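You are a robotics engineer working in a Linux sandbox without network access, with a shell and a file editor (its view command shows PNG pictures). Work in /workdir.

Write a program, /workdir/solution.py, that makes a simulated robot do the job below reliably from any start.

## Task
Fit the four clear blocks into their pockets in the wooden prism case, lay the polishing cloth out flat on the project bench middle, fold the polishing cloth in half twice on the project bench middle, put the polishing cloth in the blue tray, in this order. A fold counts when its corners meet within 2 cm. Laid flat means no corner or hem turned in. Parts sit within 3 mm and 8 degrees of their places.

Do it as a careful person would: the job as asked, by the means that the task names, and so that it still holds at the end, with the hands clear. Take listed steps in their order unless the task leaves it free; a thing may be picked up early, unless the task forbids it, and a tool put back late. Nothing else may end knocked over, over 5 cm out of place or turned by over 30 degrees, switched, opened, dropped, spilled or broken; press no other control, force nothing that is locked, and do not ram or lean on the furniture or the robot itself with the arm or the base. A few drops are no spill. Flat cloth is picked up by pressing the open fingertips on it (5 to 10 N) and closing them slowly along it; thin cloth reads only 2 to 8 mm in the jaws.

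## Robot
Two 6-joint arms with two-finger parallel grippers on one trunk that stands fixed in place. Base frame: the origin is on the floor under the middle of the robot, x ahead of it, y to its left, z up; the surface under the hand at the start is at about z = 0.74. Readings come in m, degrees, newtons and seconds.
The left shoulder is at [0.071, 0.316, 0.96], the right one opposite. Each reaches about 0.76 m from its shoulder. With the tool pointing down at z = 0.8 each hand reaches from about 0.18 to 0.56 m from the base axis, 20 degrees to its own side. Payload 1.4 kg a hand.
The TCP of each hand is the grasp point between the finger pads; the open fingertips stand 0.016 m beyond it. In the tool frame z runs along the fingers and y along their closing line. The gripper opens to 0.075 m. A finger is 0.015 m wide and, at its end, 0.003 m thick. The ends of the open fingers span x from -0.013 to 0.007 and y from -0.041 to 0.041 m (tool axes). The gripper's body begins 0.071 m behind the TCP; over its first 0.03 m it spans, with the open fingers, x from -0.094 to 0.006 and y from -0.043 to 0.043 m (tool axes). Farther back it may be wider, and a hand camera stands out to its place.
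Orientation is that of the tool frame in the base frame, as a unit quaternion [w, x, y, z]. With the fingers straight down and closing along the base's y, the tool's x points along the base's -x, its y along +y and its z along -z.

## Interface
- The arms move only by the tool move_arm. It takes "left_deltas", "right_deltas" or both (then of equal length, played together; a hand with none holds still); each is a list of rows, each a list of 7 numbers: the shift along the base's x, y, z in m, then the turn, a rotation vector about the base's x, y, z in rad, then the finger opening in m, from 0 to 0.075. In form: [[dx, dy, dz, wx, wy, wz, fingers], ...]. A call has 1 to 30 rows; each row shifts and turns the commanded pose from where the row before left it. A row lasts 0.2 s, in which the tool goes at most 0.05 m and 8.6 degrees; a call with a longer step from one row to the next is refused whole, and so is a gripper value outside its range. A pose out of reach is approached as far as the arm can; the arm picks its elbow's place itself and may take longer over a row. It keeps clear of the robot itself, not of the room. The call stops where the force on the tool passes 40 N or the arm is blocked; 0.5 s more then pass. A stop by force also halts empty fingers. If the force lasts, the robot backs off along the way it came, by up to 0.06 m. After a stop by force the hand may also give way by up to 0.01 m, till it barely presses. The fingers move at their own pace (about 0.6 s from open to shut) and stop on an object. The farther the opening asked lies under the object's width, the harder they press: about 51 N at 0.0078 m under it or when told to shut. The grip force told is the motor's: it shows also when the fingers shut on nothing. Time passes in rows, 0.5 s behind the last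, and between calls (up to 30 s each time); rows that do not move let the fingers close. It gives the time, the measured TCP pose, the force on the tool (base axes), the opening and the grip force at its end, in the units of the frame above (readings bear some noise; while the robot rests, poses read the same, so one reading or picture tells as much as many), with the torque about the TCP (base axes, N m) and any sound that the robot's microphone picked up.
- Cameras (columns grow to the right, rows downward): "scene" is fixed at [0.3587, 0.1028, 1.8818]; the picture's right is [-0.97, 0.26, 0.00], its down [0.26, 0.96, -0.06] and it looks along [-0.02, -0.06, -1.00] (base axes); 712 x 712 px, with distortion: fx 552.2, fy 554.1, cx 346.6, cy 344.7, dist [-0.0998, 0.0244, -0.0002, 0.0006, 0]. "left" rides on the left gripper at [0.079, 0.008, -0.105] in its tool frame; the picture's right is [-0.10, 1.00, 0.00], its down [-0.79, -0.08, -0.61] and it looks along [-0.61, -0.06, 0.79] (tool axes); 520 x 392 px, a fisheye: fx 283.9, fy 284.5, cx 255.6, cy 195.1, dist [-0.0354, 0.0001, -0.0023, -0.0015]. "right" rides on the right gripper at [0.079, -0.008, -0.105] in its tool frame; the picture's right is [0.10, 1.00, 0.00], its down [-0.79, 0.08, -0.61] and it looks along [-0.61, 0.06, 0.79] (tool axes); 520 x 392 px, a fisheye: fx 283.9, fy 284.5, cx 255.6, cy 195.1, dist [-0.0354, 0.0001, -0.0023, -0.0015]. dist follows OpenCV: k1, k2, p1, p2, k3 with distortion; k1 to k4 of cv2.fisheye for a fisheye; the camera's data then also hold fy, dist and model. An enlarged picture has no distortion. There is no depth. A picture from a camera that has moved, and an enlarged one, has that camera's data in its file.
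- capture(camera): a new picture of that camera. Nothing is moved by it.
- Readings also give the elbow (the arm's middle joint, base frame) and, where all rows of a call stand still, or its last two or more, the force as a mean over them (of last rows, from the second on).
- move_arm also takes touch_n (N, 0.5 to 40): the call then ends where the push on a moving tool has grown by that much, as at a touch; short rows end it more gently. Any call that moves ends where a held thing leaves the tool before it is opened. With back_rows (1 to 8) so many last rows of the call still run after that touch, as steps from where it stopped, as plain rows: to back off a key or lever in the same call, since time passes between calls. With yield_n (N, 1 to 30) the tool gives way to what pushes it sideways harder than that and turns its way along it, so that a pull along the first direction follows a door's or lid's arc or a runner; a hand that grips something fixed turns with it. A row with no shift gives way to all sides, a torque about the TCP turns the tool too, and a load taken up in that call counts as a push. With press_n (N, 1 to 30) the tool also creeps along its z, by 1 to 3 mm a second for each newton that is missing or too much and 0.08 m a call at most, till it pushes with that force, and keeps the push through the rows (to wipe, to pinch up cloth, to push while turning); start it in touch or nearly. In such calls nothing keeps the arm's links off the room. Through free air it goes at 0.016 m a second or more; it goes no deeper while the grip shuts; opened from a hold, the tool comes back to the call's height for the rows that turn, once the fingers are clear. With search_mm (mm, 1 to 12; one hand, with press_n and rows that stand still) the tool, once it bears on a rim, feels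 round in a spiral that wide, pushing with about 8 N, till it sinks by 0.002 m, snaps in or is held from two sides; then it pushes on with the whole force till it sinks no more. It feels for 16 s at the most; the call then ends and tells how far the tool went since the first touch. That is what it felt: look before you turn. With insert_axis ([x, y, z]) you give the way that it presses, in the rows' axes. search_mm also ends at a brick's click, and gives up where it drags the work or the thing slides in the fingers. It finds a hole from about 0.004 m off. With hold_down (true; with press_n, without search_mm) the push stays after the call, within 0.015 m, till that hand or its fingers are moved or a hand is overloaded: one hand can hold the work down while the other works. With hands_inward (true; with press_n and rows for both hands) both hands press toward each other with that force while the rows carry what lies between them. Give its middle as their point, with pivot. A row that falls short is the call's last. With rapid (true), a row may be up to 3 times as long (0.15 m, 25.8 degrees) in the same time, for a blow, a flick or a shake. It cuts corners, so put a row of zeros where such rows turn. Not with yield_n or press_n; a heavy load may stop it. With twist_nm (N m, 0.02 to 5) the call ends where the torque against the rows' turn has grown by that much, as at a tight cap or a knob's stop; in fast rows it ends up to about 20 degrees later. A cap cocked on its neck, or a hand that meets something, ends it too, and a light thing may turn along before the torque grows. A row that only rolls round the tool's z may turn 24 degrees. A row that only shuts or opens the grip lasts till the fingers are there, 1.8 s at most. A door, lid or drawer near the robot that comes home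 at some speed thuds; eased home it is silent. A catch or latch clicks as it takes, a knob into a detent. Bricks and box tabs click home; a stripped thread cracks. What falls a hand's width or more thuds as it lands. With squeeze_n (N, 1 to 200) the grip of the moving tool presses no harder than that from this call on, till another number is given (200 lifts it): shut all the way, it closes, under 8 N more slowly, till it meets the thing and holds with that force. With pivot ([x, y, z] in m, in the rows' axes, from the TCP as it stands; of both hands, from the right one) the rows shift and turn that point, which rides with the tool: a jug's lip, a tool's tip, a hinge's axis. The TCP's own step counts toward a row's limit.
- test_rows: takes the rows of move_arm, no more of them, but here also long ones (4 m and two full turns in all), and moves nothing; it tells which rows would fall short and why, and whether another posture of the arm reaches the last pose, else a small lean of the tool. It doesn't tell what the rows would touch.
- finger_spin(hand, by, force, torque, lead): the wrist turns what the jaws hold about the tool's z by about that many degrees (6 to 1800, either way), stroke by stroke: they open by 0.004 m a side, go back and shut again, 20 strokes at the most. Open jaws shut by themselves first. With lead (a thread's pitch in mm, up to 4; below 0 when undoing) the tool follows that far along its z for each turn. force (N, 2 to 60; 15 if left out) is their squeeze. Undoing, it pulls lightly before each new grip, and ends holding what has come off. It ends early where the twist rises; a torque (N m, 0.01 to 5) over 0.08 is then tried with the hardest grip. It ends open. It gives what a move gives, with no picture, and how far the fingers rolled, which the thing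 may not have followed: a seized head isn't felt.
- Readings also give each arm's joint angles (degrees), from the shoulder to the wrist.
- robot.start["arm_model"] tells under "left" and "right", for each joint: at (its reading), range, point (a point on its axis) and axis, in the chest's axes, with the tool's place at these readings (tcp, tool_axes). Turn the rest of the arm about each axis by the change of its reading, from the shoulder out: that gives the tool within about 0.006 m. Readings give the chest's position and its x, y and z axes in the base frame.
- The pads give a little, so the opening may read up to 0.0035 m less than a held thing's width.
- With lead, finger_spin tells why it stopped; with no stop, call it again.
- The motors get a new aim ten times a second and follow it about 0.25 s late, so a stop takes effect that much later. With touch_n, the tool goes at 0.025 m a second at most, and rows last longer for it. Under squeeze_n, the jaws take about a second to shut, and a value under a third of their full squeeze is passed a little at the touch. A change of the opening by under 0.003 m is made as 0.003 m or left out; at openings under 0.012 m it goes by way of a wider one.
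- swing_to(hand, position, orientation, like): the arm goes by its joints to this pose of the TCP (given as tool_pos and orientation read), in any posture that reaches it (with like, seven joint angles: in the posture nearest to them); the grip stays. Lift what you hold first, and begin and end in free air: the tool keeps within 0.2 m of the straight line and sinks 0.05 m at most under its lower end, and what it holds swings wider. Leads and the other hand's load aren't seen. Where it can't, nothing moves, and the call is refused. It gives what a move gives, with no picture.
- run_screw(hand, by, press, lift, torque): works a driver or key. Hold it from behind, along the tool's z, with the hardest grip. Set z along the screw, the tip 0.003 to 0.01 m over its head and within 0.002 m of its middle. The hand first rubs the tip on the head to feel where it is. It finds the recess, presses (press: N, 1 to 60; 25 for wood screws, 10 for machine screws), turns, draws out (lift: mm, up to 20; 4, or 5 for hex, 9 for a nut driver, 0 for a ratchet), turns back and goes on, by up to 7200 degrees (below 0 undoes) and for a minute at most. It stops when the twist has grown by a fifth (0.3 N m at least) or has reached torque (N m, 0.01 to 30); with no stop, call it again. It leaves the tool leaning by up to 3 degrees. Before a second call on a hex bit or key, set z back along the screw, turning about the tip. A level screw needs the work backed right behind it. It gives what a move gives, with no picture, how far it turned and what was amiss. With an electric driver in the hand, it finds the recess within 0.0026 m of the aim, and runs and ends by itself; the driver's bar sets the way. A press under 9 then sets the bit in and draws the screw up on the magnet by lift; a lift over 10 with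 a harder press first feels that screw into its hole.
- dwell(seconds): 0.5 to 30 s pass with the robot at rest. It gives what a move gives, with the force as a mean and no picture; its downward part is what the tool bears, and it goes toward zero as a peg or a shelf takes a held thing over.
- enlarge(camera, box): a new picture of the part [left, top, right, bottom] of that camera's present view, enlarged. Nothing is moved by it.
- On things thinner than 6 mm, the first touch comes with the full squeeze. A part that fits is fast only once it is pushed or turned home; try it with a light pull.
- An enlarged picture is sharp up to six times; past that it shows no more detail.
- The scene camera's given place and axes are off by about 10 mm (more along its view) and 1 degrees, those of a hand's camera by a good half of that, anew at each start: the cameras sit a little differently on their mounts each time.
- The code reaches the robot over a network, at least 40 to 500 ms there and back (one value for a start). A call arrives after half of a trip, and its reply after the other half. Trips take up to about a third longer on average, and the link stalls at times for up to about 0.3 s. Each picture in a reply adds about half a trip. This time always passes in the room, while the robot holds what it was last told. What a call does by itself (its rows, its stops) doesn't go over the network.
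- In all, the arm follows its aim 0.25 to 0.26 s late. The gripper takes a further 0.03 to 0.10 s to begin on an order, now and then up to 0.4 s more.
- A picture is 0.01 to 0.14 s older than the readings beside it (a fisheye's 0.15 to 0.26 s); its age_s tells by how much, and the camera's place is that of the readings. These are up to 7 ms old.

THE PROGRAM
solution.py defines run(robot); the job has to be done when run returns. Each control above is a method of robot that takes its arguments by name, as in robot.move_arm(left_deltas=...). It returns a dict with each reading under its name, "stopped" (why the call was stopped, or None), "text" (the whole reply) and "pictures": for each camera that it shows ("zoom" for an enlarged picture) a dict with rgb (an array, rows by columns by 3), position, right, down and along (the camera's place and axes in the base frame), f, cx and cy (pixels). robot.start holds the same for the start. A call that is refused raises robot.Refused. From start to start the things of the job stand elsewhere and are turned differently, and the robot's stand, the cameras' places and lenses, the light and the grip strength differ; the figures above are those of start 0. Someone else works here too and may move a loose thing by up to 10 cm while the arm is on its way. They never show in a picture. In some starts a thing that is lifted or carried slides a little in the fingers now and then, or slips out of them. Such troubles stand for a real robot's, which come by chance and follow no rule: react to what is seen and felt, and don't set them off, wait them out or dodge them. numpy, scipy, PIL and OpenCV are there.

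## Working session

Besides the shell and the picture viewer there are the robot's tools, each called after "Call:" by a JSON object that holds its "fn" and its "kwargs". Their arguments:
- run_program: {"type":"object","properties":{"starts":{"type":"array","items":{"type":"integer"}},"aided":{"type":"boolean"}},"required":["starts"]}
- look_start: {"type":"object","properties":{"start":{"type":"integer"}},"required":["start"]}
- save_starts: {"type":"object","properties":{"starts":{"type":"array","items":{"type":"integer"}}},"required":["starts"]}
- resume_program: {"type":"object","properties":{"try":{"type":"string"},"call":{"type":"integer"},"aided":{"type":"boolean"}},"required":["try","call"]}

Start 0 reads:
t: 0.0
left_tool_pos: [0.1748, 0.5298, 0.9905]
left_orientation: [-0.003, -0.002, 1.0, 0.005]
left_force: [0.4, 0.1, -0.5]
left_wrist_torque: [-0.04, 0.02, 0.02]
left_opening: 0.075
left_grasp_force: 0.1
left_joint angles: [-55.1, 1.3, 0.0, 101.0, 77.4, 90.7, -54.7]
left_elbow: [0.075, 0.3211, 1.224]
right_tool_pos: [0.271, -0.0179, 0.9622]
right_orientation: [-0.002, -0.004, 1.0, 0.005]
right_force: [0.4, 0.4, 0.1]
right_wrist_torque: [0.02, 0.01, 0.01]
right_opening: 0.075
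right_grasp_force: 0.1
right_joint angles: [47.7, 23.9, 0.0, 79.6, 76.2, 89.5, 47.2]
right_elbow: [0.1449, -0.2062, 1.2011]
chest position: [0.0001, -0.0001, 0.9601]
chest axes: [[1.0, -0.0004, 0.0], [0.0004, 1.0, 0.0], [0.0, 0.0, 1.0]]
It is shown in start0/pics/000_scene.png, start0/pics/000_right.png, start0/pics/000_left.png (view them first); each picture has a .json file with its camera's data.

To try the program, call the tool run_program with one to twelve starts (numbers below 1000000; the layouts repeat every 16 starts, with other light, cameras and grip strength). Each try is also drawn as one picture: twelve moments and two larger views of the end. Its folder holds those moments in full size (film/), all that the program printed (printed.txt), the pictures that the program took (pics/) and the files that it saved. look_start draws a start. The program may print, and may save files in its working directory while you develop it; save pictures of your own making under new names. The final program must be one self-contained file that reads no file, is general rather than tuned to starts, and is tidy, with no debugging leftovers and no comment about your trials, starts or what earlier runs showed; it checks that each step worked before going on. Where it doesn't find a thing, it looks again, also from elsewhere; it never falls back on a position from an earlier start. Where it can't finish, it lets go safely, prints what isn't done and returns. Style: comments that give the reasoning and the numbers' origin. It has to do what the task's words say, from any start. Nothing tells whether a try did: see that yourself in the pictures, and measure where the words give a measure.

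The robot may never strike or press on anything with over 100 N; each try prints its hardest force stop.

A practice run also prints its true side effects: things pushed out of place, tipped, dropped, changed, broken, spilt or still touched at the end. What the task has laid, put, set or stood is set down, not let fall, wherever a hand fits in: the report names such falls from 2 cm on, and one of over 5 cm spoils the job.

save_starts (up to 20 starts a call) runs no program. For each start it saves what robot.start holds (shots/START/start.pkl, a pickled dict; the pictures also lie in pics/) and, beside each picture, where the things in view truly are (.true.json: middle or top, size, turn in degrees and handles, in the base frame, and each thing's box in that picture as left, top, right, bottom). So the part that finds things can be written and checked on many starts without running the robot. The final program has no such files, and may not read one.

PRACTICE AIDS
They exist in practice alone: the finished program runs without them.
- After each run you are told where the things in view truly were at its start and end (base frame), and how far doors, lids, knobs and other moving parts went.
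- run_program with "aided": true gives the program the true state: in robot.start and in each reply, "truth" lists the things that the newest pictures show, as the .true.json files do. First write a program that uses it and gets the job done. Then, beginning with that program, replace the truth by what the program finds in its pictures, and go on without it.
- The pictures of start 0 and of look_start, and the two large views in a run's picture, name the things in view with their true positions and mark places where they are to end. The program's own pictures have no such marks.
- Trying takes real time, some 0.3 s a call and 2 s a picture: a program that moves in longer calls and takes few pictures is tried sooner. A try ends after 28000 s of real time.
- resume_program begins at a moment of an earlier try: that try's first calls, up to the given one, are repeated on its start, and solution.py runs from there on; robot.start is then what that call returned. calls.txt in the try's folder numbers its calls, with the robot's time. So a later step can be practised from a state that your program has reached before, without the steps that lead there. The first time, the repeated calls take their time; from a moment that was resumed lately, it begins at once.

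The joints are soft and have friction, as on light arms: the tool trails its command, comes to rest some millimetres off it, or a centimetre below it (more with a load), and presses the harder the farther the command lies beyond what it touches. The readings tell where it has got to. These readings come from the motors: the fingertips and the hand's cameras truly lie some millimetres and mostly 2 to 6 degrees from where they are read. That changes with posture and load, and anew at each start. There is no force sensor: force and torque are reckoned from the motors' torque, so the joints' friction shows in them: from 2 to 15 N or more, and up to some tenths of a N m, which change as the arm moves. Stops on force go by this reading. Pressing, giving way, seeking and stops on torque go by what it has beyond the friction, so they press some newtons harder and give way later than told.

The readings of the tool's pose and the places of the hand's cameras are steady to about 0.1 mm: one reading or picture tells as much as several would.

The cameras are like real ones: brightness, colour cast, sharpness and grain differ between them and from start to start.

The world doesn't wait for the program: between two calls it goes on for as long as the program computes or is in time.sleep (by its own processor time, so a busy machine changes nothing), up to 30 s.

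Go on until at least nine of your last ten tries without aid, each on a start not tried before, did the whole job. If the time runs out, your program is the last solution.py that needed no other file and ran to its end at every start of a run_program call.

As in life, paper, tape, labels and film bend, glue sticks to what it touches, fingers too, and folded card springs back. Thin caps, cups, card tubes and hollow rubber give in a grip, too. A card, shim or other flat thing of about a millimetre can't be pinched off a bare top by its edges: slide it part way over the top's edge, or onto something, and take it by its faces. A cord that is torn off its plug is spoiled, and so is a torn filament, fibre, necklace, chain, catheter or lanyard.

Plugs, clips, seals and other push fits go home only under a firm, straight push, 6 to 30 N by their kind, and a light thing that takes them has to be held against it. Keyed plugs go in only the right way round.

```bash
cd /workdir; ls -laR . | head -50; nproc; free -g; python3 -c "import cv2, numpy, scipy; print(cv2.__version__, numpy.__version__, scipy.__version__)"; python3 --version
```

```text
.:
total 16
drwxr-xr-x  4 agent agent 4096 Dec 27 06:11 .
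drwxr-xr-x 22 root  root  4096 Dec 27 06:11 ..
drwxr-xr-x  2 agent agent 4096 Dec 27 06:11 pics
drwxr-xr-x  3 agent agent 4096 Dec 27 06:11 start0

./pics:
total 8
drwxr-xr-x 2 agent agent 4096 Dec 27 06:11 .
drwxr-xr-x 4 agent agent 4096 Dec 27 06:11 ..

./start0:
total 12
drwxr-xr-x 3 agent agent 4096 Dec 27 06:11 .
drwxr-xr-x 4 agent agent 4096 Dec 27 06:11 ..
drwxr-xr-x 2 agent agent 4096 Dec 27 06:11 pics

./start0/pics:
total 1268
drwxr-xr-x 2 agent agent   4096 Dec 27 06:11 .
drwxr-xr-x 3 agent agent   4096 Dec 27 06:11 ..
-rw-r--r-- 1 agent agent    276 Jan  1  1970 000_left.json
-rw-r--r-- 1 agent agent 298377 Jan  1  1970 000_left.png
-rw-r--r-- 1 agent agent    274 Jan  1  1970 000_right.json
-rw-r--r-- 1 agent agent 300559 Jan  1  1970 000_right.png
-rw-r--r-- 1 agent agent    277 Jan  1  1970 000_scene.json
-rw-r--r-- 1 agent agent 675723 Jan  1  1970 000_scene.png
2
               total        used        free      shared  buff/cache   available
Mem:               3           0           3           0           0           3
Swap:              0           0           0
4.12.0 2.3.5 1.16.1
Python 3.13.15
```

View /workdir/start0/pics/000_scene.png

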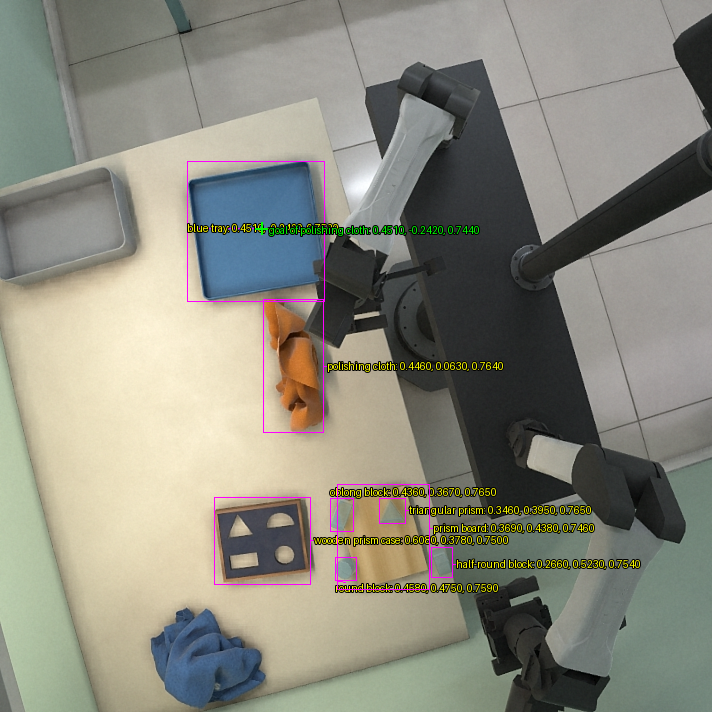

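View /workdir/start0/pics/000_right.png

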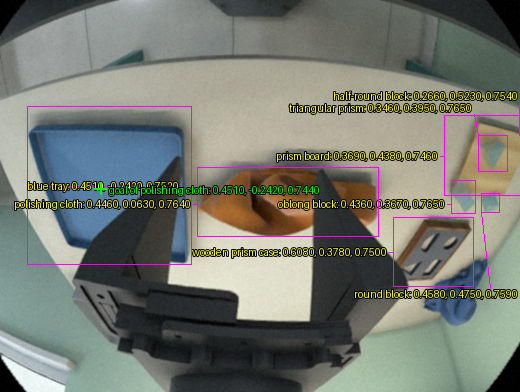

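View /workdir/start0/pics/000_left.png

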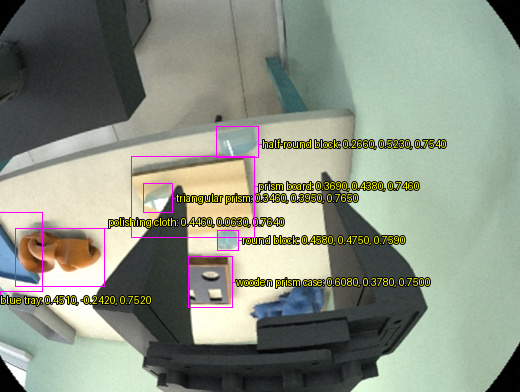

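Call:
{"fn": "save_starts", "kwargs": {"starts": [0,1,2,3,4,5,6,7,8,9,10,11,12,13,14,15]}}

```text
shots/0: start.pkl, pics/000_scene.true.json, pics/000_right.true.json, pics/000_left.true.json
shots/1: start.pkl, pics/000_scene.true.json, pics/000_right.true.json, pics/000_left.true.json
shots/2: start.pkl, pics/000_scene.true.json, pics/000_right.true.json, pics/000_left.true.json
shots/3: start.pkl, pics/000_scene.true.json, pics/000_right.true.json, pics/000_left.true.json
shots/4: start.pkl, pics/000_scene.true.json, pics/000_right.true.json, pics/000_left.true.json
shots/5: start.pkl, pics/000_scene.true.json, pics/000_right.true.json, pics/000_left.true.json
shots/6: start.pkl, pics/000_scene.true.json, pics/000_right.true.json, pics/000_left.true.json
shots/7: start.pkl, pics/000_scene.true.json, pics/000_right.true.json, pics/000_left.true.json
shots/8: start.pkl, pics/000_scene.true.json, pics/000_right.true.json, pics/000_left.true.json
shots/9: start.pkl, pics/000_scene.true.json, pics/000_right.true.json, pics/000_left.true.json
shots/10: start.pkl, pics/000_scene.true.json, pics/000_right.true.json, pics/000_left.true.json
shots/11: start.pkl, pics/000_scene.true.json, pics/000_right.true.json, pics/000_left.true.json
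shots/12: start.pkl, pics/000_scene.true.json, pics/000_right.true.json, pics/000_left.true.json
shots/13: start.pkl, pics/000_scene.true.json, pics/000_right.true.json, pics/000_left.true.json
shots/14: start.pkl, pics/000_scene.true.json, pics/000_right.true.json, pics/000_left.true.json
shots/15: start.pkl, pics/000_scene.true.json, pics/000_right.true.json, pics/000_left.true.json
```

```bash
cd /workdir; cat start0/pics/*.json; ls -R shots | head -40
```

```text
{"position": [0.0954, 0.5362, 1.0953], "right": [0.0915, 0.9957, 0.0091], "down": [0.7916, -0.0783, 0.606], "along": [0.6041, -0.0482, -0.7954], "f": 283.9, "cx": 255.6, "cy": 195.1, "fy": 284.5, "dist": [-0.0354, 0.0001, -0.0023, -0.0015], "model": "fisheye", "age_s": 0.187}{"position": [0.1922, -0.0268, 1.067], "right": [-0.1059, 0.9943, 0.01], "down": [0.7885, 0.0779, 0.6101], "along": [0.6059, 0.0724, -0.7923], "f": 283.9, "cx": 255.6, "cy": 195.1, "fy": 284.5, "dist": [-0.0354, 0.0001, -0.0023, -0.0015], "model": "fisheye", "age_s": 0.223}{"position": [0.3587, 0.1028, 1.8818], "right": [-0.9653, 0.2612, 0.0], "down": [0.2607, 0.9637, -0.0577], "along": [-0.0151, -0.0557, -0.9983], "f": 552.2, "cx": 346.6, "cy": 344.7, "fy": 554.1, "dist": [-0.0998, 0.0244, -0.0002, 0.0006, 0], "model": "radial", "age_s": 0.023}shots:
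0
1
10
11
12
13
14
15
2
3
4
5
6
7
8
9

shots/0:
pics
start.pkl

shots/0/pics:
000_left.json
000_left.png
000_left.true.json
000_right.json
000_right.png
000_right.true.json
000_scene.json
000_scene.png
000_scene.true.json

shots/1:
pics
start.pkl

shots/1/pics:
000_left.json
000_left.png
```

```bash
cd /workdir; python3 -m json.tool shots/0/pics/000_scene.true.json | tr -d '\n ' ; echo; python3 -c "
import pickle
s=pickle.load(open('shots/0/start.pkl','rb'))
for k,v in s.items():
    if k=='pictures':
        for c,p in v.items(): print(c,{a:(b if a!='rgb' else b.shape) for a,b in p.items()})
    else: print(k,':',v)
"
```

```text
{"time_s":0.0,"things":[{"name":"woodenprismcase","centre":[0.608,0.378,0.75],"size":[0.176,0.146,0.021],"yaw":172.0,"tilt":0,"foot_top_z":[0.74,0.761],"box":[214,497,310,584]},{"name":"triangularprism","centre":[0.346,0.395,0.765],"size":[0.052,0.045,0.026],"yaw":-70.0,"tilt":0,"foot_top_z":[0.752,0.778],"box":[379,498,405,523]},{"name":"half-roundblock","centre":[0.266,0.523,0.754],"size":[0.056,0.028,0.026],"yaw":-86.0,"tilt":90,"foot_top_z":[0.74,0.768],"box":[431,547,452,577]},{"name":"oblongblock","centre":[0.436,0.367,0.765],"size":[0.056,0.028,0.026],"yaw":-126.0,"tilt":0,"foot_top_z":[0.752,0.778],"box":[330,498,353,531]},{"name":"roundblock","centre":[0.458,0.475,0.759],"size":[0.038,0.038,0.026],"yaw":-96.0,"tilt":24,"foot_top_z":[0.739,0.78],"box":[335,557,356,580]},{"name":"polishingcloth","centre":[0.446,0.063,0.764],"corners":[[0.478,-0.09,0.741],[0.492,0.179,0.745],[0.423,0.174,0.756],[0.435,-0.082,0.741]],"top_z":0.815,"own_corners":[[0.435,0.18,0.741],[0.477,0.101,0.741],[0.435,-0.082,0.741],[0.411,0.116,0.776]],"lies_open":0.17,"box":[263,299,323,432]},{"name":"clothtray","top":[0.451,-0.242,0.744],"size":[0.254,0.254],"yaw":-96.0},{"name":"prismboard","centre":[0.369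,0.438,0.746],"size":[0.18,0.145,0.012],"yaw":-90.0,"tilt":0,"foot_top_z":[0.74,0.752],"box":[337,484,429,589]},{"name":"bluetray","centre":[0.451,-0.242,0.752],"size":[0.26,0.26,0.025],"yaw":-96.0,"tilt":0,"foot_top_z":[0.74,0.765],"box":[187,161,324,301]}]}
stopped : None
text : t: 0.0
left_tool_pos: [0.1748, 0.5298, 0.9905]
left_orientation: [-0.003, -0.002, 1.0, 0.005]
left_force: [0.4, 0.1, -0.5]
left_wrist_torque: [-0.04, 0.02, 0.02]
left_opening: 0.075
left_grasp_force: 0.1
left_joint angles: [-55.1, 1.3, 0.0, 101.0, 77.4, 90.7, -54.7]
left_elbow: [0.075, 0.3211, 1.224]
right_tool_pos: [0.271, -0.0179, 0.9622]
right_orientation: [-0.002, -0.004, 1.0, 0.005]
right_force: [0.4, 0.4, 0.1]
right_wrist_torque: [0.02, 0.01, 0.01]
right_opening: 0.075
right_grasp_force: 0.1
right_joint angles: [47.7, 23.9, 0.0, 79.6, 76.2, 89.5, 47.2]
right_elbow: [0.1449, -0.2062, 1.2011]
chest position: [0.0001, -0.0001, 0.9601]
chest axes: [[1.0, -0.0004, 0.0], [0.0004, 1.0, 0.0], [0.0, 0.0, 1.0]]
t : 0.0
left_tool_pos : [0.1748, 0.5298, 0.9905]
left_orientation : [-0.003, -0.002, 1.0, 0.005]
left_force : [0.4, 0.1, -0.5]
left_wrist_torque : [-0.04, 0.02, 0.02]
left_opening : 0.075
left_grasp_force : 0.1
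left_joint angles : [-55.1, 1.3, 0.0, 101.0, 77.4, 90.7, -54.7]
left_elbow : [0.075, 0.3211, 1.224]
right_tool_pos : [0.271, -0.0179, 0.9622]
right_orientation : [-0.002, -0.004, 1.0, 0.005]
right_force : [0.4, 0.4, 0.1]
right_wrist_torque : [0.02, 0.01, 0.01]
right_opening : 0.075
right_grasp_force : 0.1
right_joint angles : [47.7, 23.9, 0.0, 79.6, 76.2, 89.5, 47.2]
right_elbow : [0.1449, -0.2062, 1.2011]
chest position : [0.0001, -0.0001, 0.9601]
chest axes : [[1.0, -0.0004, 0.0], [0.0004, 1.0, 0.0], [0.0, 0.0, 1.0]]
scene {'position': array([0.3587, 0.1028, 1.8818]), 'right': array([-0.9653,  0.2612,  0.    ]), 'down': array([ 0.2607,  0.9637, -0.0577]), 'along': array([-0.0151, -0.0557, -0.9983]), 'f': 552.2, 'cx': 346.6, 'cy': 344.7, 'fy': 554.1, 'dist': array([-0.0998,  0.0244, -0.0002,  0.0006,  0.    ]), 'model': 'radial', 'age_s': 0.023, 'rgb': (712, 712, 3)}
right {'position': array([ 0.1922, -0.0268,  1.067 ]), 'right': array([-0.1059,  0.9943,  0.01  ]), 'down': array([0.7885, 0.0779, 0.6101]), 'along': array([ 0.6059,  0.0724, -0.7923]), 'f': 283.9, 'cx': 255.6, 'cy': 195.1, 'fy': 284.5, 'dist': array([-0.0354,  0.0001, -0.0023, -0.0015]), 'model': 'fisheye', 'age_s': 0.223, 'rgb': (392, 520, 3)}
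left {'position': array([0.0954, 0.5362, 1.0953]), 'right': array([0.0915, 0.9957, 0.0091]), 'down': array([ 0.7916, -0.0783,  0.606 ]), 'along': array([ 0.6041, -0.0482, -0.7954]), 'f': 283.9, 'cx': 255.6, 'cy': 195.1, 'fy': 284.5, 'dist': array([-0.0354,  0.0001, -0.0023, -0.0015]), 'model': 'fisheye', 'age_s': 0.187, 'rgb': (392, 520, 3)}
arm_model : {'left': {'at': [-55.07, 1.31, 0.0, 100.96, 77.43, 90.66, -54.71], 'range': [[-148.0, 173.0], [-88.0, 118.0], [0.0, 0.0], [2.0, 175.0], [-88.0, 88.0], [2.0, 178.0], [-118.0, 118.0]], 'point': [[0.06, 0.3, -0.0409], [0.0715, 0.3164, 0.0], [0.0715, 0.3164, 0.0], [0.0749, 0.3213, 0.2639], [0.2193, 0.5281, 0.2705], [0.2421, 0.5608, 0.1967], [0.2193, 0.5288, 0.1612]], 'axis': [[0.0, 0.0, -1.0], [-0.8199, 0.5725, 0.0], [0.0, 0.0, 0.0], [-0.8199, 0.5725, 0.0], [-0.8199, 0.5725, 0.0], [0.5725, 0.8199, 0.0052], [0.0064, -0.0109, 0.9999]], 'slides': [False, False, False, False, False, False, False], 'tcp': [0.1744, 0.5299, 0.0305], 'tool_axes': [[-1.0, -0.0064, 0.0064], [-0.0063, 0.9999, 0.0109], [-0.0064, 0.0109, -0.9999]]}, 'right': {'at': [47.71, 23.93, 0.0, 79.58, 76.16, 89.46, 47.21], 'range': [[-148.0, 173.0], [-88.0, 118.0], [0.0, 0.0], [2.0, 175.0], [-88.0, 88.0], [2.0, 178.0], [-118.0, 118.0]], 'point': [[0.06, -0.3, -0.0409], [0.0734, -0.2852, 0.0], [0.0734, -0.2852, 0.0], [0.1455, -0.206, 0.2413], [0.3152, -0.0194, 0.2424], [0.3421, 0.0102, 0.1686], [0.3154, -0.0187, 0.1331]], 'axis': [[0.0, 0.0, 1.0], [-0.7398, 0.6728, 0.0], [0.0, 0.0, 0.0], [-0.7398, 0.6728, 0.0], [-0.7398, 0.6728, 0.0], [-0.6728, -0.7398, -0.0058], [-0.003, 0.0106, -0.9999]], 'slides': [False, False, False, False, False, False, False], 'tcp': [0.271, -0.0177, 0.0022], 'tool_axes': [[-1.0, -0.0089, 0.0029], [-0.0089, 0.9999, 0.0106], [-0.003, 0.0106, -0.9999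]]}}
```

```bash
cd /workdir; mkdir -p v; python3 -c "
from PIL import Image
for g in range(4):
    W=Image.new('RGB',(1424,1424))
    for i in range(4):
        W.paste(Image.open(f'shots/{g*4+i}/pics/000_scene.png'),((i%2)*712,(i//2)*712))
    W.save(f'v/m{g}.png')
"
```

```text
(no output)
```

View /workdir/v/m0.png

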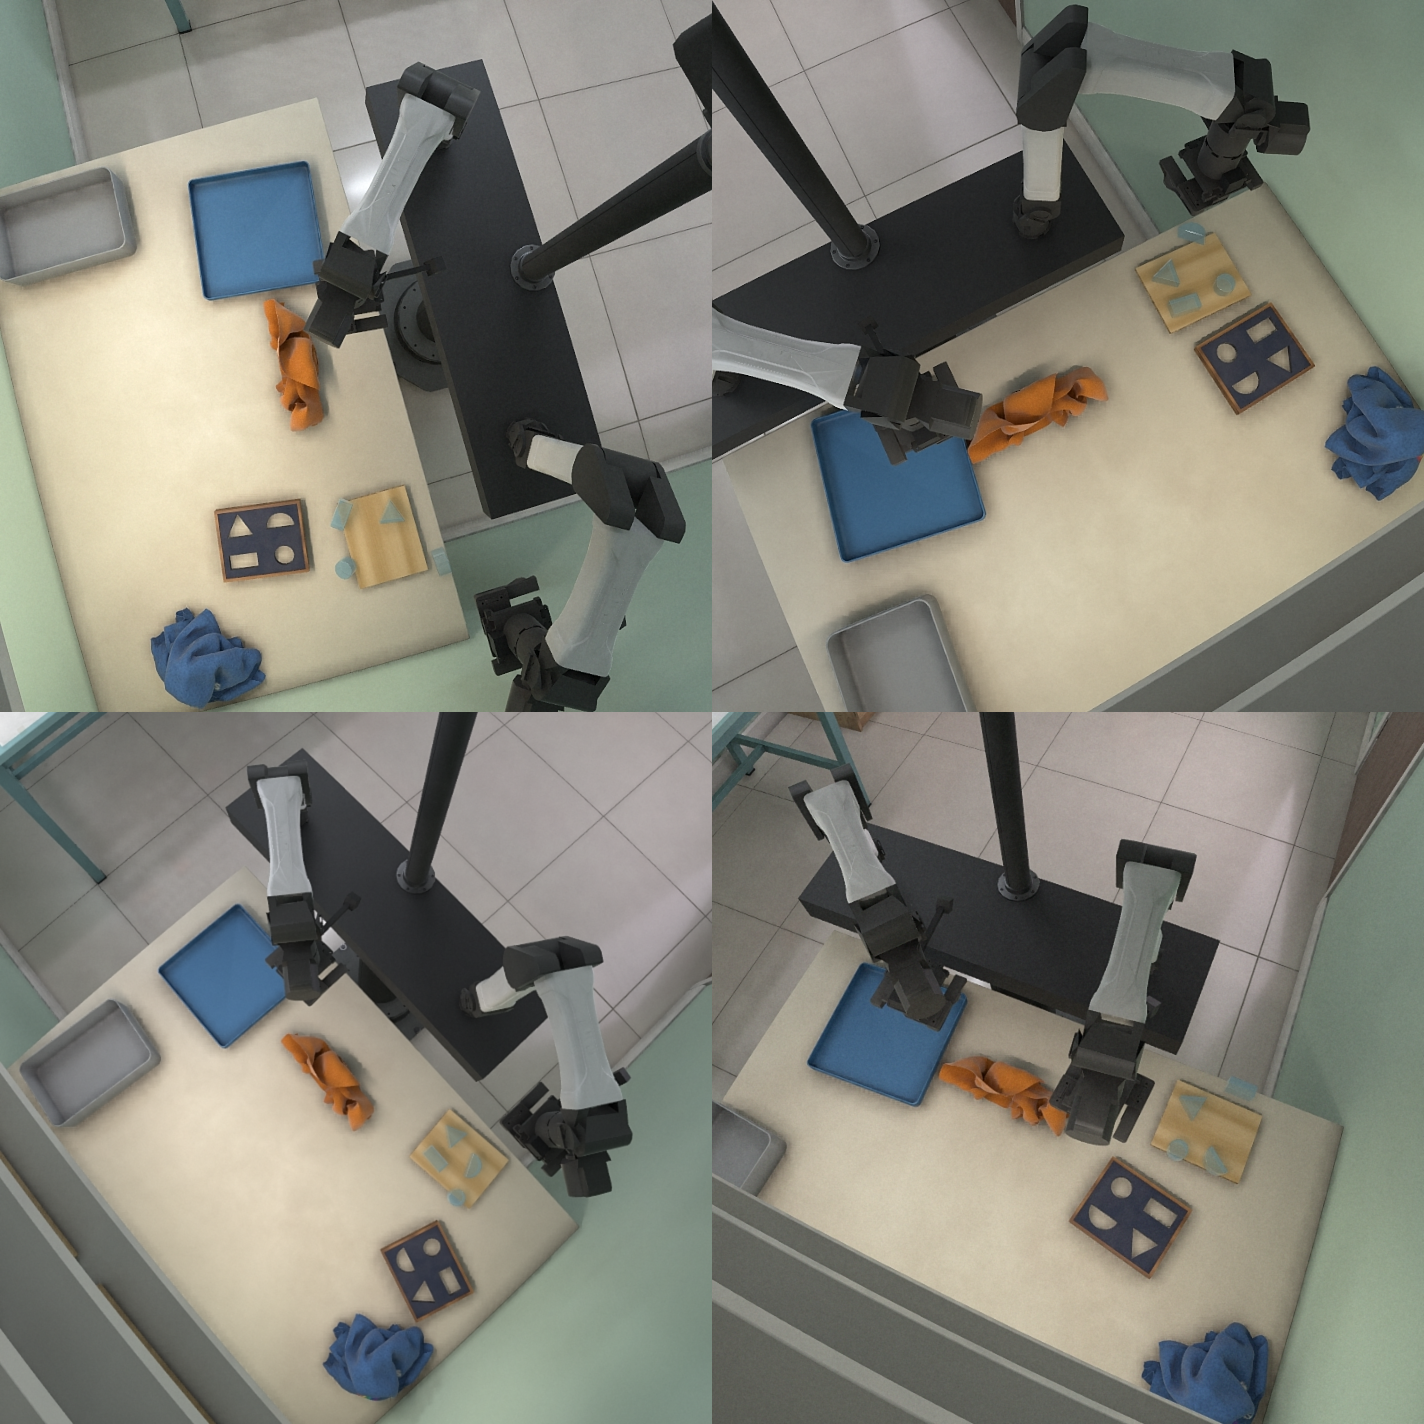

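View /workdir/v/m1.png

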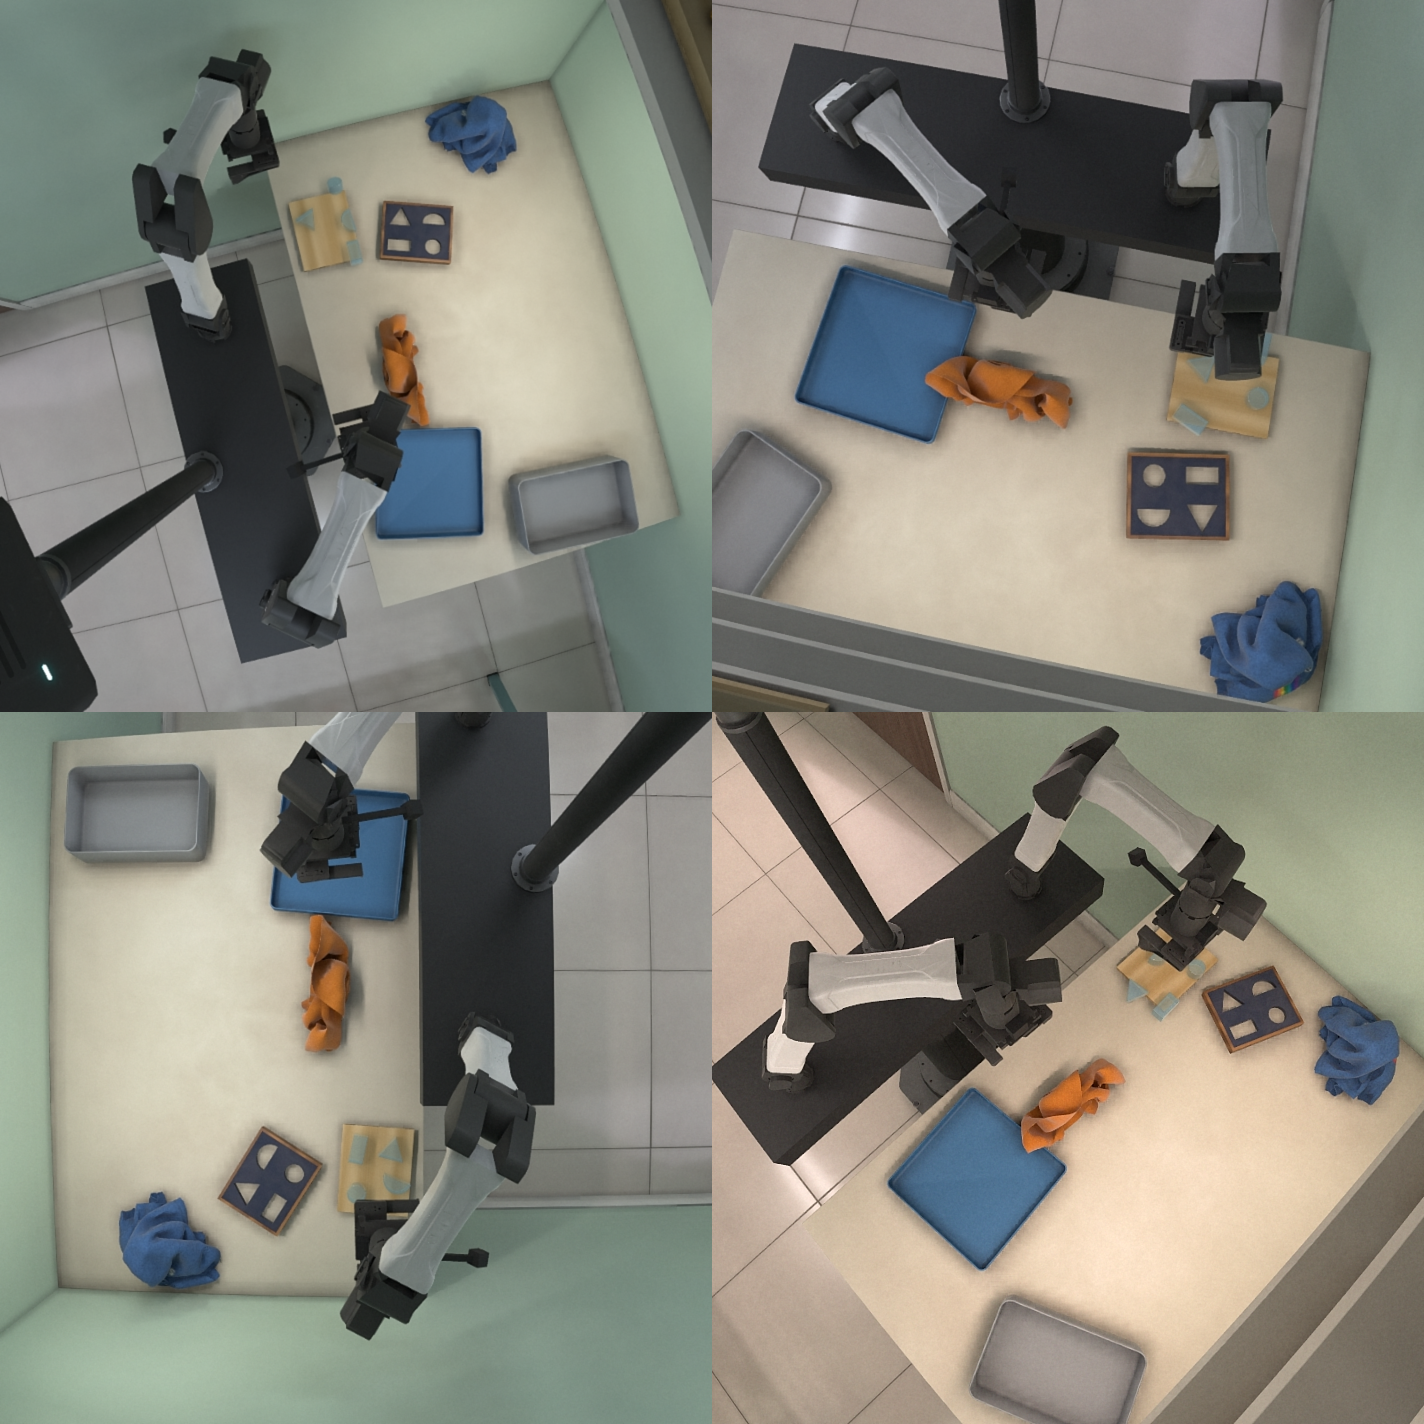

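View /workdir/v/m2.png

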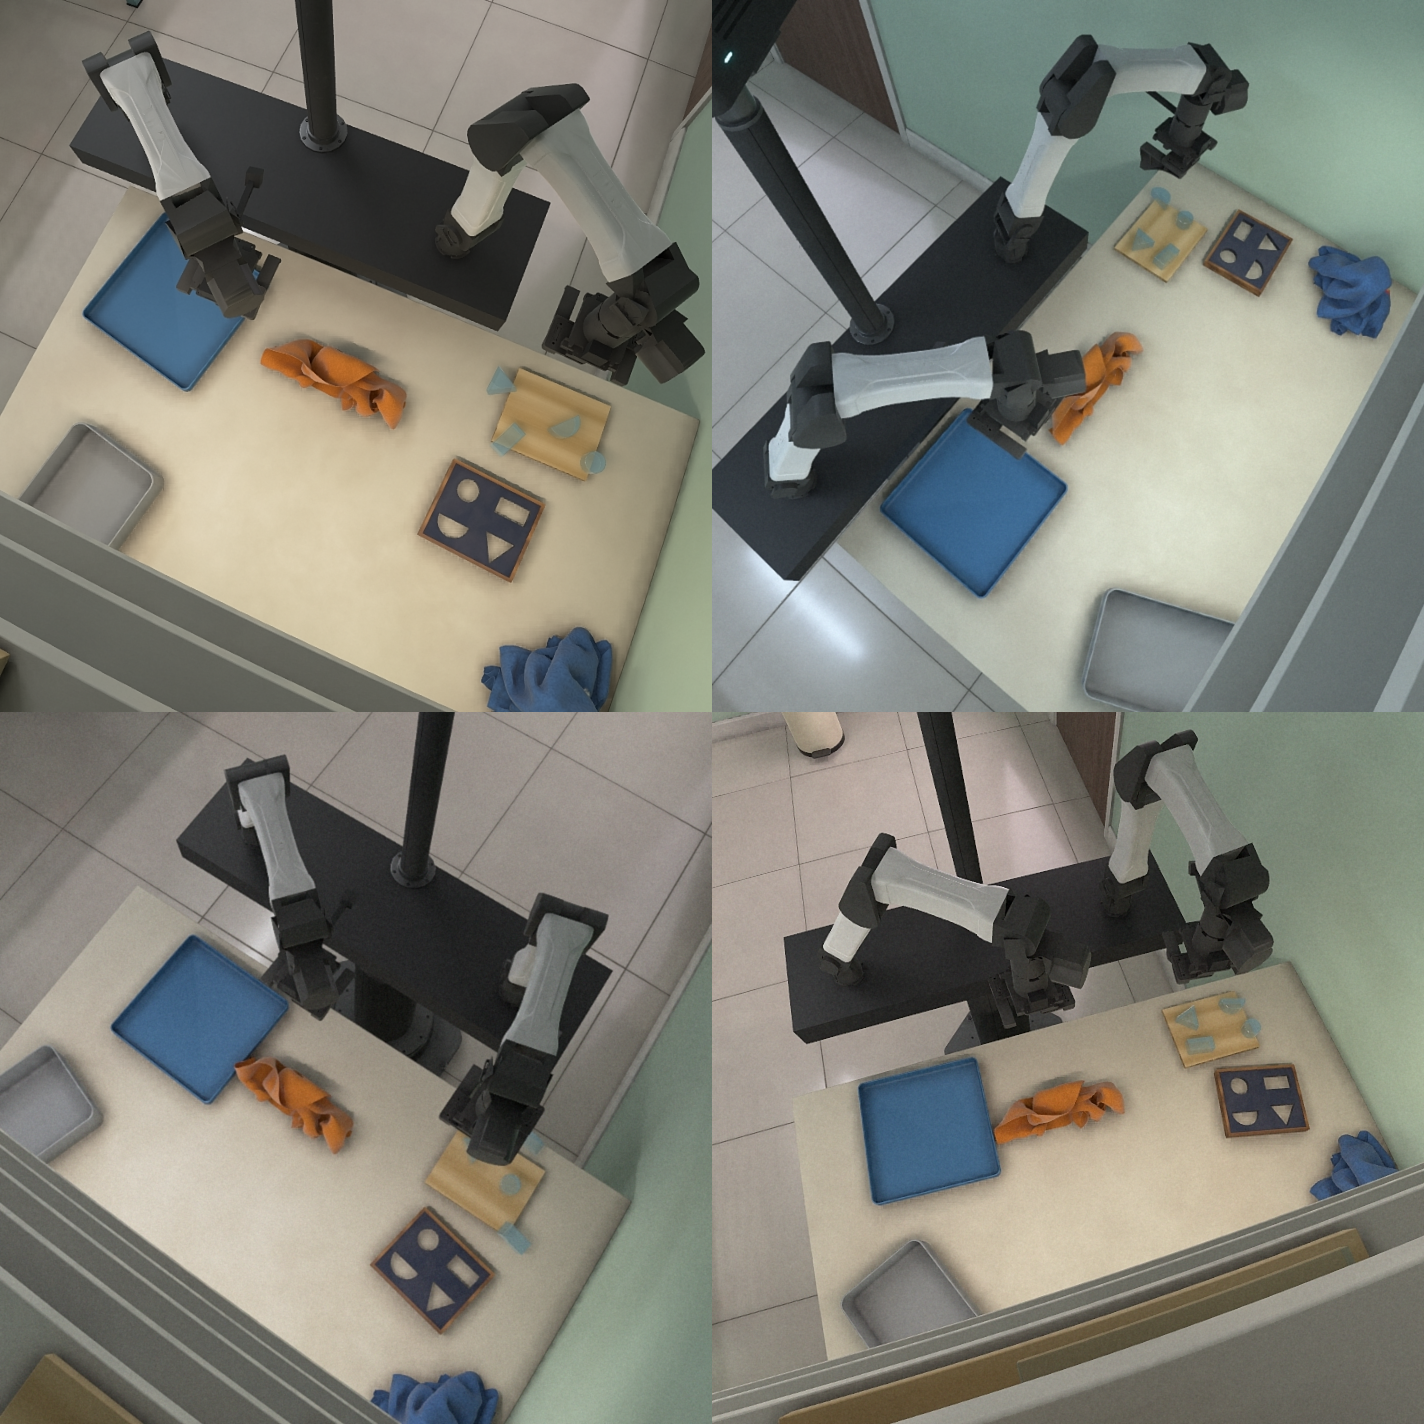

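View /workdir/v/m3.png

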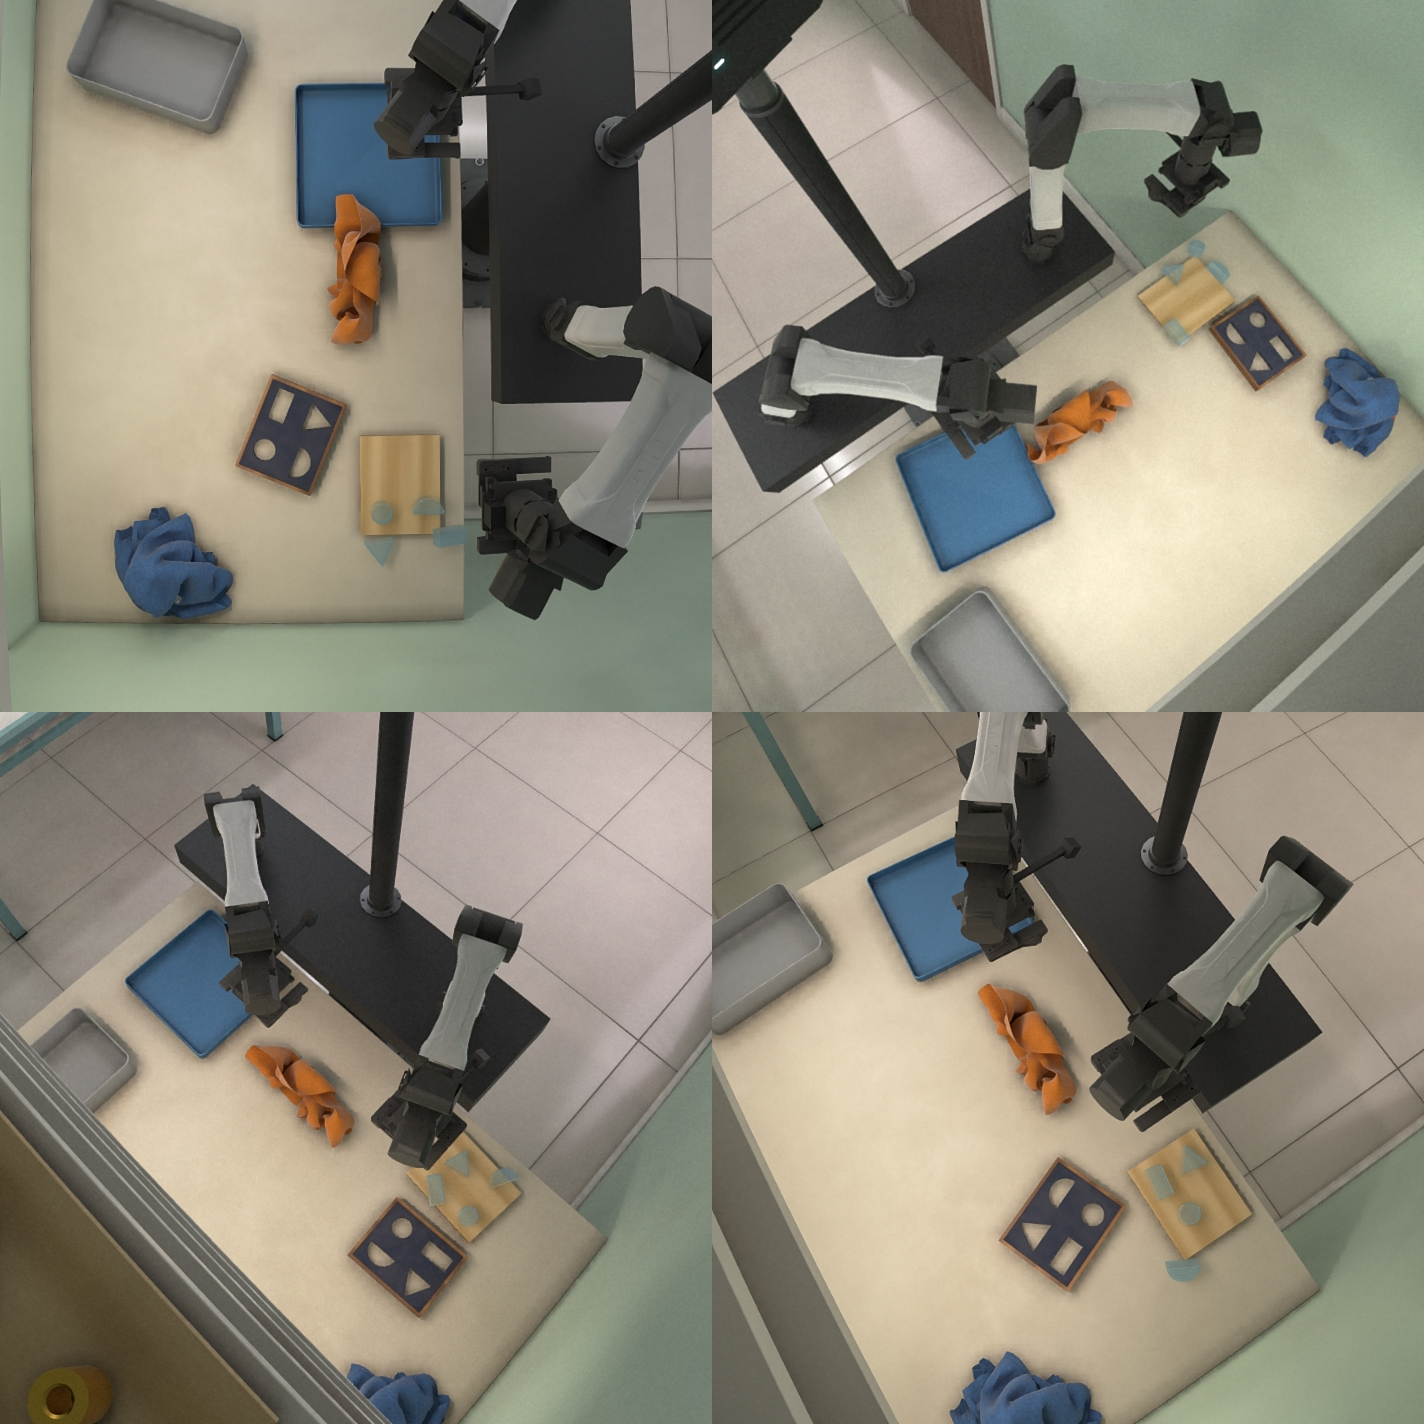

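```bash
cd /workdir; python3 -c "
import json
for s in range(16):
    t=json.load(open(f'shots/{s}/pics/000_scene.true.json'))
    print('--',s)
    for th in t['things']:
        n=th['name']
        if 'cloth' in n and 'tray' not in n: print('  ',n,th['centre'],'top',th['top_z'],th['own_corners'],th['lies_open'])
        elif n=='cloth tray': pass
        else: print('  ',n[:10],th['centre'],th['size'],th['yaw'],th['tilt'])
" | sed 's/, /,/g'
```

```text
-- 0
   wooden pri [0.608,0.378,0.75] [0.176,0.146,0.021] 172.0 0
   triangular [0.346,0.395,0.765] [0.052,0.045,0.026] -70.0 0
   half-round [0.266,0.523,0.754] [0.056,0.028,0.026] -86.0 90
   oblong blo [0.436,0.367,0.765] [0.056,0.028,0.026] -126.0 0
   round bloc [0.458,0.475,0.759] [0.038,0.038,0.026] -96.0 24
   polishing cloth [0.446,0.063,0.764] top 0.815 [[0.435,0.18,0.741],[0.477,0.101,0.741],[0.435,-0.082,0.741],[0.411,0.116,0.776]] 0.17
   prism boar [0.369,0.438,0.746] [0.18,0.145,0.012] -90.0 0
   blue tray [0.451,-0.242,0.752] [0.26,0.26,0.025] -96.0 0
-- 1
   wooden pri [0.455,0.56,0.75] [0.176,0.146,0.021] -88.0 0
   triangular [0.246,0.497,0.765] [0.052,0.045,0.026] -73.0 0
   half-round [0.185,0.591,0.759] [0.056,0.028,0.026] 32.0 23
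   oblong blo [0.307,0.492,0.765] [0.056,0.028,0.026] -101.0 0
   round bloc [0.308,0.582,0.765] [0.038,0.038,0.026] -93.0 0
   polishing cloth [0.346,0.164,0.765] top 0.817 [[0.335,0.28,0.741],[0.378,0.201,0.741],[0.335,0.019,0.741],[0.312,0.217,0.777]] 0.17Traceback (most recent call last):
  File "<string>", line 10, in <module>
    else: print('  ',n[:10],th['centre'],th['size'],th['yaw'],th['tilt'])
                            ~~^^^^^^^^^^
KeyError: 'centre'
```

```bash
cd /workdir; python3 -c "
import json,pickle
for s in range(16):
    T={}
    for c in ['scene','left','right']:
        t=json.load(open(f'shots/{s}/pics/000_{c}.true.json'))
        for th in t['things']: T[th['name']]=th
    st=pickle.load(open(f'shots/{s}/start.pkl','rb'))
    print('--',s,st['left_tool_pos'],st['right_tool_pos'],st['pictures']['scene']['position'].round(2),round(st['pictures']['scene']['f']))
    for n,th in T.items():
        if n=='polishing cloth': print(' cloth',th['own_corners'][2],end=';')
        elif n=='cloth tray': pass
        elif 'centre' in th: print(' ',n[:4],th['centre'],int(th['yaw']),th['tilt'] or '',end=';')
        else: print(th,end=';')
    print()
" | sed 's/, /,/g; s/0\././g'
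```

```text
-- 0 [.1748,.5298,.9905] [.271,-.0179,.9622] [.36 .1  1.88] 552
  wood [.608,.378,.75] 172 ;  tria [.346,.395,.765] -70 ;  half [.266,.523,.754] -86 90;  oblo [.436,.367,.765] -126 ;  roun [.458,.475,.759] -96 24; cloth [.435,-.082,.741];  pris [.369,.438,.746] -90 ;  blue [.451,-.242,.752] -96 ;
-- 1 [.1582,.5406,.9937] [.272,-.0005,.9626] [.52 .1  1.87] 609
  wood [.455,.56,.75] -88 ;  tria [.246,.497,.765] -73 ;  half [.185,.591,.759] 32 23;  oblo [.307,.492,.765] -101 ;  roun [.308,.582,.765] -93 ; cloth [.335,.019,.741];{'name': 'project bench middle','top': [.39,.208,.74],'size': [.44,.44],'yaw': -9.0};  blue [.323,-.115,.752] -101 ;  pris [.271,.538,.746] -93 ;
-- 2 [.1572,.5423,1.0277] [.2675,.0358,.9625] [.46 .32 1.95] 510
  wood [.528,.671,.75] -106 ;  tria [.285,.493,.765] -63 ;  half [.293,.572,.765] 27 ;  oblo [.346,.498,.765] -91 ;  roun [.369,.593,.765] 111 ; cloth [.385,.068,.741];{'name': 'project bench middle','top': [.44,.258,.74],'size': [.44,.44],'yaw': -9.0};  pris [.303,.538,.746] -83 ;  blue [.411,-.144,.752] -91 ;
-- 3 [.3199,.3481,.961] [.2719,.0092,.9622] [.6  .4  1.78] 546
  wood [.478,.462,.75] -102 ;  tria [.244,.5,.765] -72 ;  half [.33,.569,.765] -129 ;  oblo [.162,.577,.754] -91 90;  roun [.332,.5,.765] -171 ; cloth [.335,.018,.741];{'name': 'project bench middle','top': [.39,.208,.74],'size': [.44,.44],'yaw': -9.0};  blue [.33,-.138,.752] -86 ;  pris [.268,.542,.746] -92 ;
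-- 4 [.1866,.6261,.9627] [.2723,-.0008,.962] [.3  .12 1.87] 456
  wood [.574,.419,.75] -19 ;  tria [.32,.508,.765] -160 ;  half [.412,.485,.765] 93 ;  oblo [.408,.405,.765] -91 ;  roun [.407,.585,.76] 27 29; cloth [.435,-.032,.741];  pris [.353,.484,.746] -92 ;  blue [.437,-.179,.752] -104 ;
-- 5 [.2914,.3622,1.0227] [.2699,.0376,.9623] [.6  .18 2.17] 818
  wood [.569,.393,.75] -80 ;  tria [.347,.398,.765] -70 ;  half [.286,.491,.761] 172 23;  oblo [.436,.389,.765] -114 ;  roun [.377,.498,.765] 6 ; cloth [.422,-.05,.749];{'name': 'project bench middle','top': [.49,.108,.74],'size': [.44,.44],'yaw': -9.0};  pris [.37,.44,.746] -90 ;  blue [.425,-.159,.752] -96 ;
-- 6 [.1868,.6291,.9632] [.2721,.0067,.963] [.26 .32 1.89] 556
  wood [.467,.598,.75] -123 ;  tria [.224,.535,.765] -74 ;  half [.212,.602,.765] -23 ;  oblo [.284,.528,.765] -102 ;  roun [.288,.618,.765] -94 ; cloth [.335,.068,.741];  pris [.25,.575,.746] -94 ;  blue [.317,-.072,.752] -96 ;
-- 7 [.3503,.3729,.962] [.2709,.035,.9857] [ .58 -.1   1.84] 543
  wood [.571,.495,.75] 68 ;  tria [.361,.336,.762] 66 18;  half [.35,.434,.765] -88 ;  oblo [.438,.352,.765] 93 ;  roun [.424,.466,.765] 161 ; cloth [.42,-.048,.766];{'name': 'project bench middle','top': [.49,.108,.74],'size': [.44,.44],'yaw': -9.0};  pris [.369,.438,.746] -90 ;  blue [.425,-.175,.752] -83 ;
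-- 8 [.1585,.5369,.9919] [.2712,.022,.9616] [.56 .31 1.89] 640
  wood [.476,.53,.75] -94 ;  tria [.239,.483,.76] -5 22;  half [.273,.611,.765] -44 ;  oblo [.331,.521,.765] -25 ;  roun [.309,.675,.765] -82 ; cloth [.335,.068,.741];{'name': 'project bench middle','top': [.39,.258,.74],'size': [.44,.44],'yaw': -9.0};  pris [.269,.588,.746] -90 ;  blue [.331,-.141,.752] -101 ;
-- 9 [.1872,.6251,.9628] [.2725,.0115,.9624] [ .51 -.17  1.86] 573
  wood [.45,.683,.75] -87 ;  tria [.246,.545,.765] -70 ;  half [.211,.679,.765] -20 ;  oblo [.307,.543,.765] -98 ;  roun [.287,.654,.765] 90 ; cloth [.335,.068,.741];{'name': 'project bench middle','top': [.39,.258,.74],'size': [.44,.44],'yaw': -9.0};  pris [.269,.588,.746] -90 ;  blue [.309,-.127,.752] -91 ;
-- 10 [.3137,.3737,1.0172] [.2726,.0033,.9615] [.67 .34 2.19] 765
  wood [.568,.445,.75] -100 ;  tria [.346,.395,.765] -70 ;  half [.263,.474,.754] -98 90;  oblo [.439,.54,.762] -99 21;  roun [.36,.483,.765] 114 ; cloth [.422,-.059,.752];{'name': 'project bench middle','top': [.49,.108,.74],'size': [.44,.44],'yaw': -9.0};  pris [.369,.438,.746] -90 ;  blue [.417,-.199,.752] -93 ;
-- 11 [.2926,.3479,.993] [.2698,.0337,.9624] [ .75 -.04  1.82] 530
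  wood [.553,.467,.75] -103 ;  tria [.34,.388,.765] -71 ;  half [.334,.493,.765] -107 ;  oblo [.401,.385,.765] -99 ;  roun [.396,.511,.765] -177 ; cloth [.435,-.082,.741];{'name': 'project bench middle','top': [.49,.108,.74],'size': [.44,.44],'yaw': -9.0};  pris [.364,.43,.746] -91 ;  blue [.407,-.223,.752] -93 ;
-- 12 [.1573,.5423,.9921] [.2712,.0113,.9621] [.43 .33 1.85] 601
  wood [.515,.494,.75] 67 ;  tria [.356,.711,.753] 7 ;  half [.271,.621,.765] 178 ;  oblo [.231,.68,.761] 2 18;  roun [.354,.633,.765] -90 ; cloth [.391,.075,.745];{'name': 'project bench middle','top': [.44,.258,.74],'size': [.44,.44],'yaw': -9.0};  blue [.371,-.008,.752] -89 ;  pris [.319,.588,.746] -90 ;
-- 13 [.1612,.5433,1.0054] [.2718,.0077,.9627] [.52 .02 1.85] 520
  wood [.499,.6,.75] 177 ;  tria [.264,.546,.765] -115 ;  half [.314,.644,.758] 6 30;  oblo [.372,.458,.765] 179 ;  roun [.236,.639,.759] -176 26; cloth [.373,.042,.754];{'name': 'project bench middle','top': [.44,.208,.74],'size': [.44,.44],'yaw': -9.0};  blue [.382,-.097,.752] -100 ;  pris [.319,.538,.746] -90 ;
-- 14 [.2684,.4034,.9596] [.2708,.0414,.9615] [.64 .54 2.16] 712
  wood [.447,.531,.75] -87 ;  tria [.238,.483,.765] 103 ;  half [.208,.563,.765] 152 ;  oblo [.318,.485,.765] 51 ;  roun [.313,.565,.765] 71 ; cloth [.335,.018,.741];{'name': 'project bench middle','top': [.39,.208,.74],'size': [.44,.44],'yaw': -9.0};  pris [.266,.517,.746] -95 ;  blue [.317,-.178,.752] -90 ;
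-- 15 [.228,.3537,.9598] [.2721,.0271,.962] [.49 .48 1.85] 618
  wood [.468,.458,.75] -158 ;  tria [.229,.492,.765] -70 ;  half [.338,.635,.758] -27 29;  oblo [.29,.489,.765] -98 ;  roun [.276,.562,.765] 102 ; cloth [.335,.018,.741];{'name': 'project bench middle','top': [.39,.208,.74],'size': [.44,.44],'yaw': -9.0};  pris [.252,.534,.746] -90 ;  blue [.329,-.192,.752] -94 ;
```

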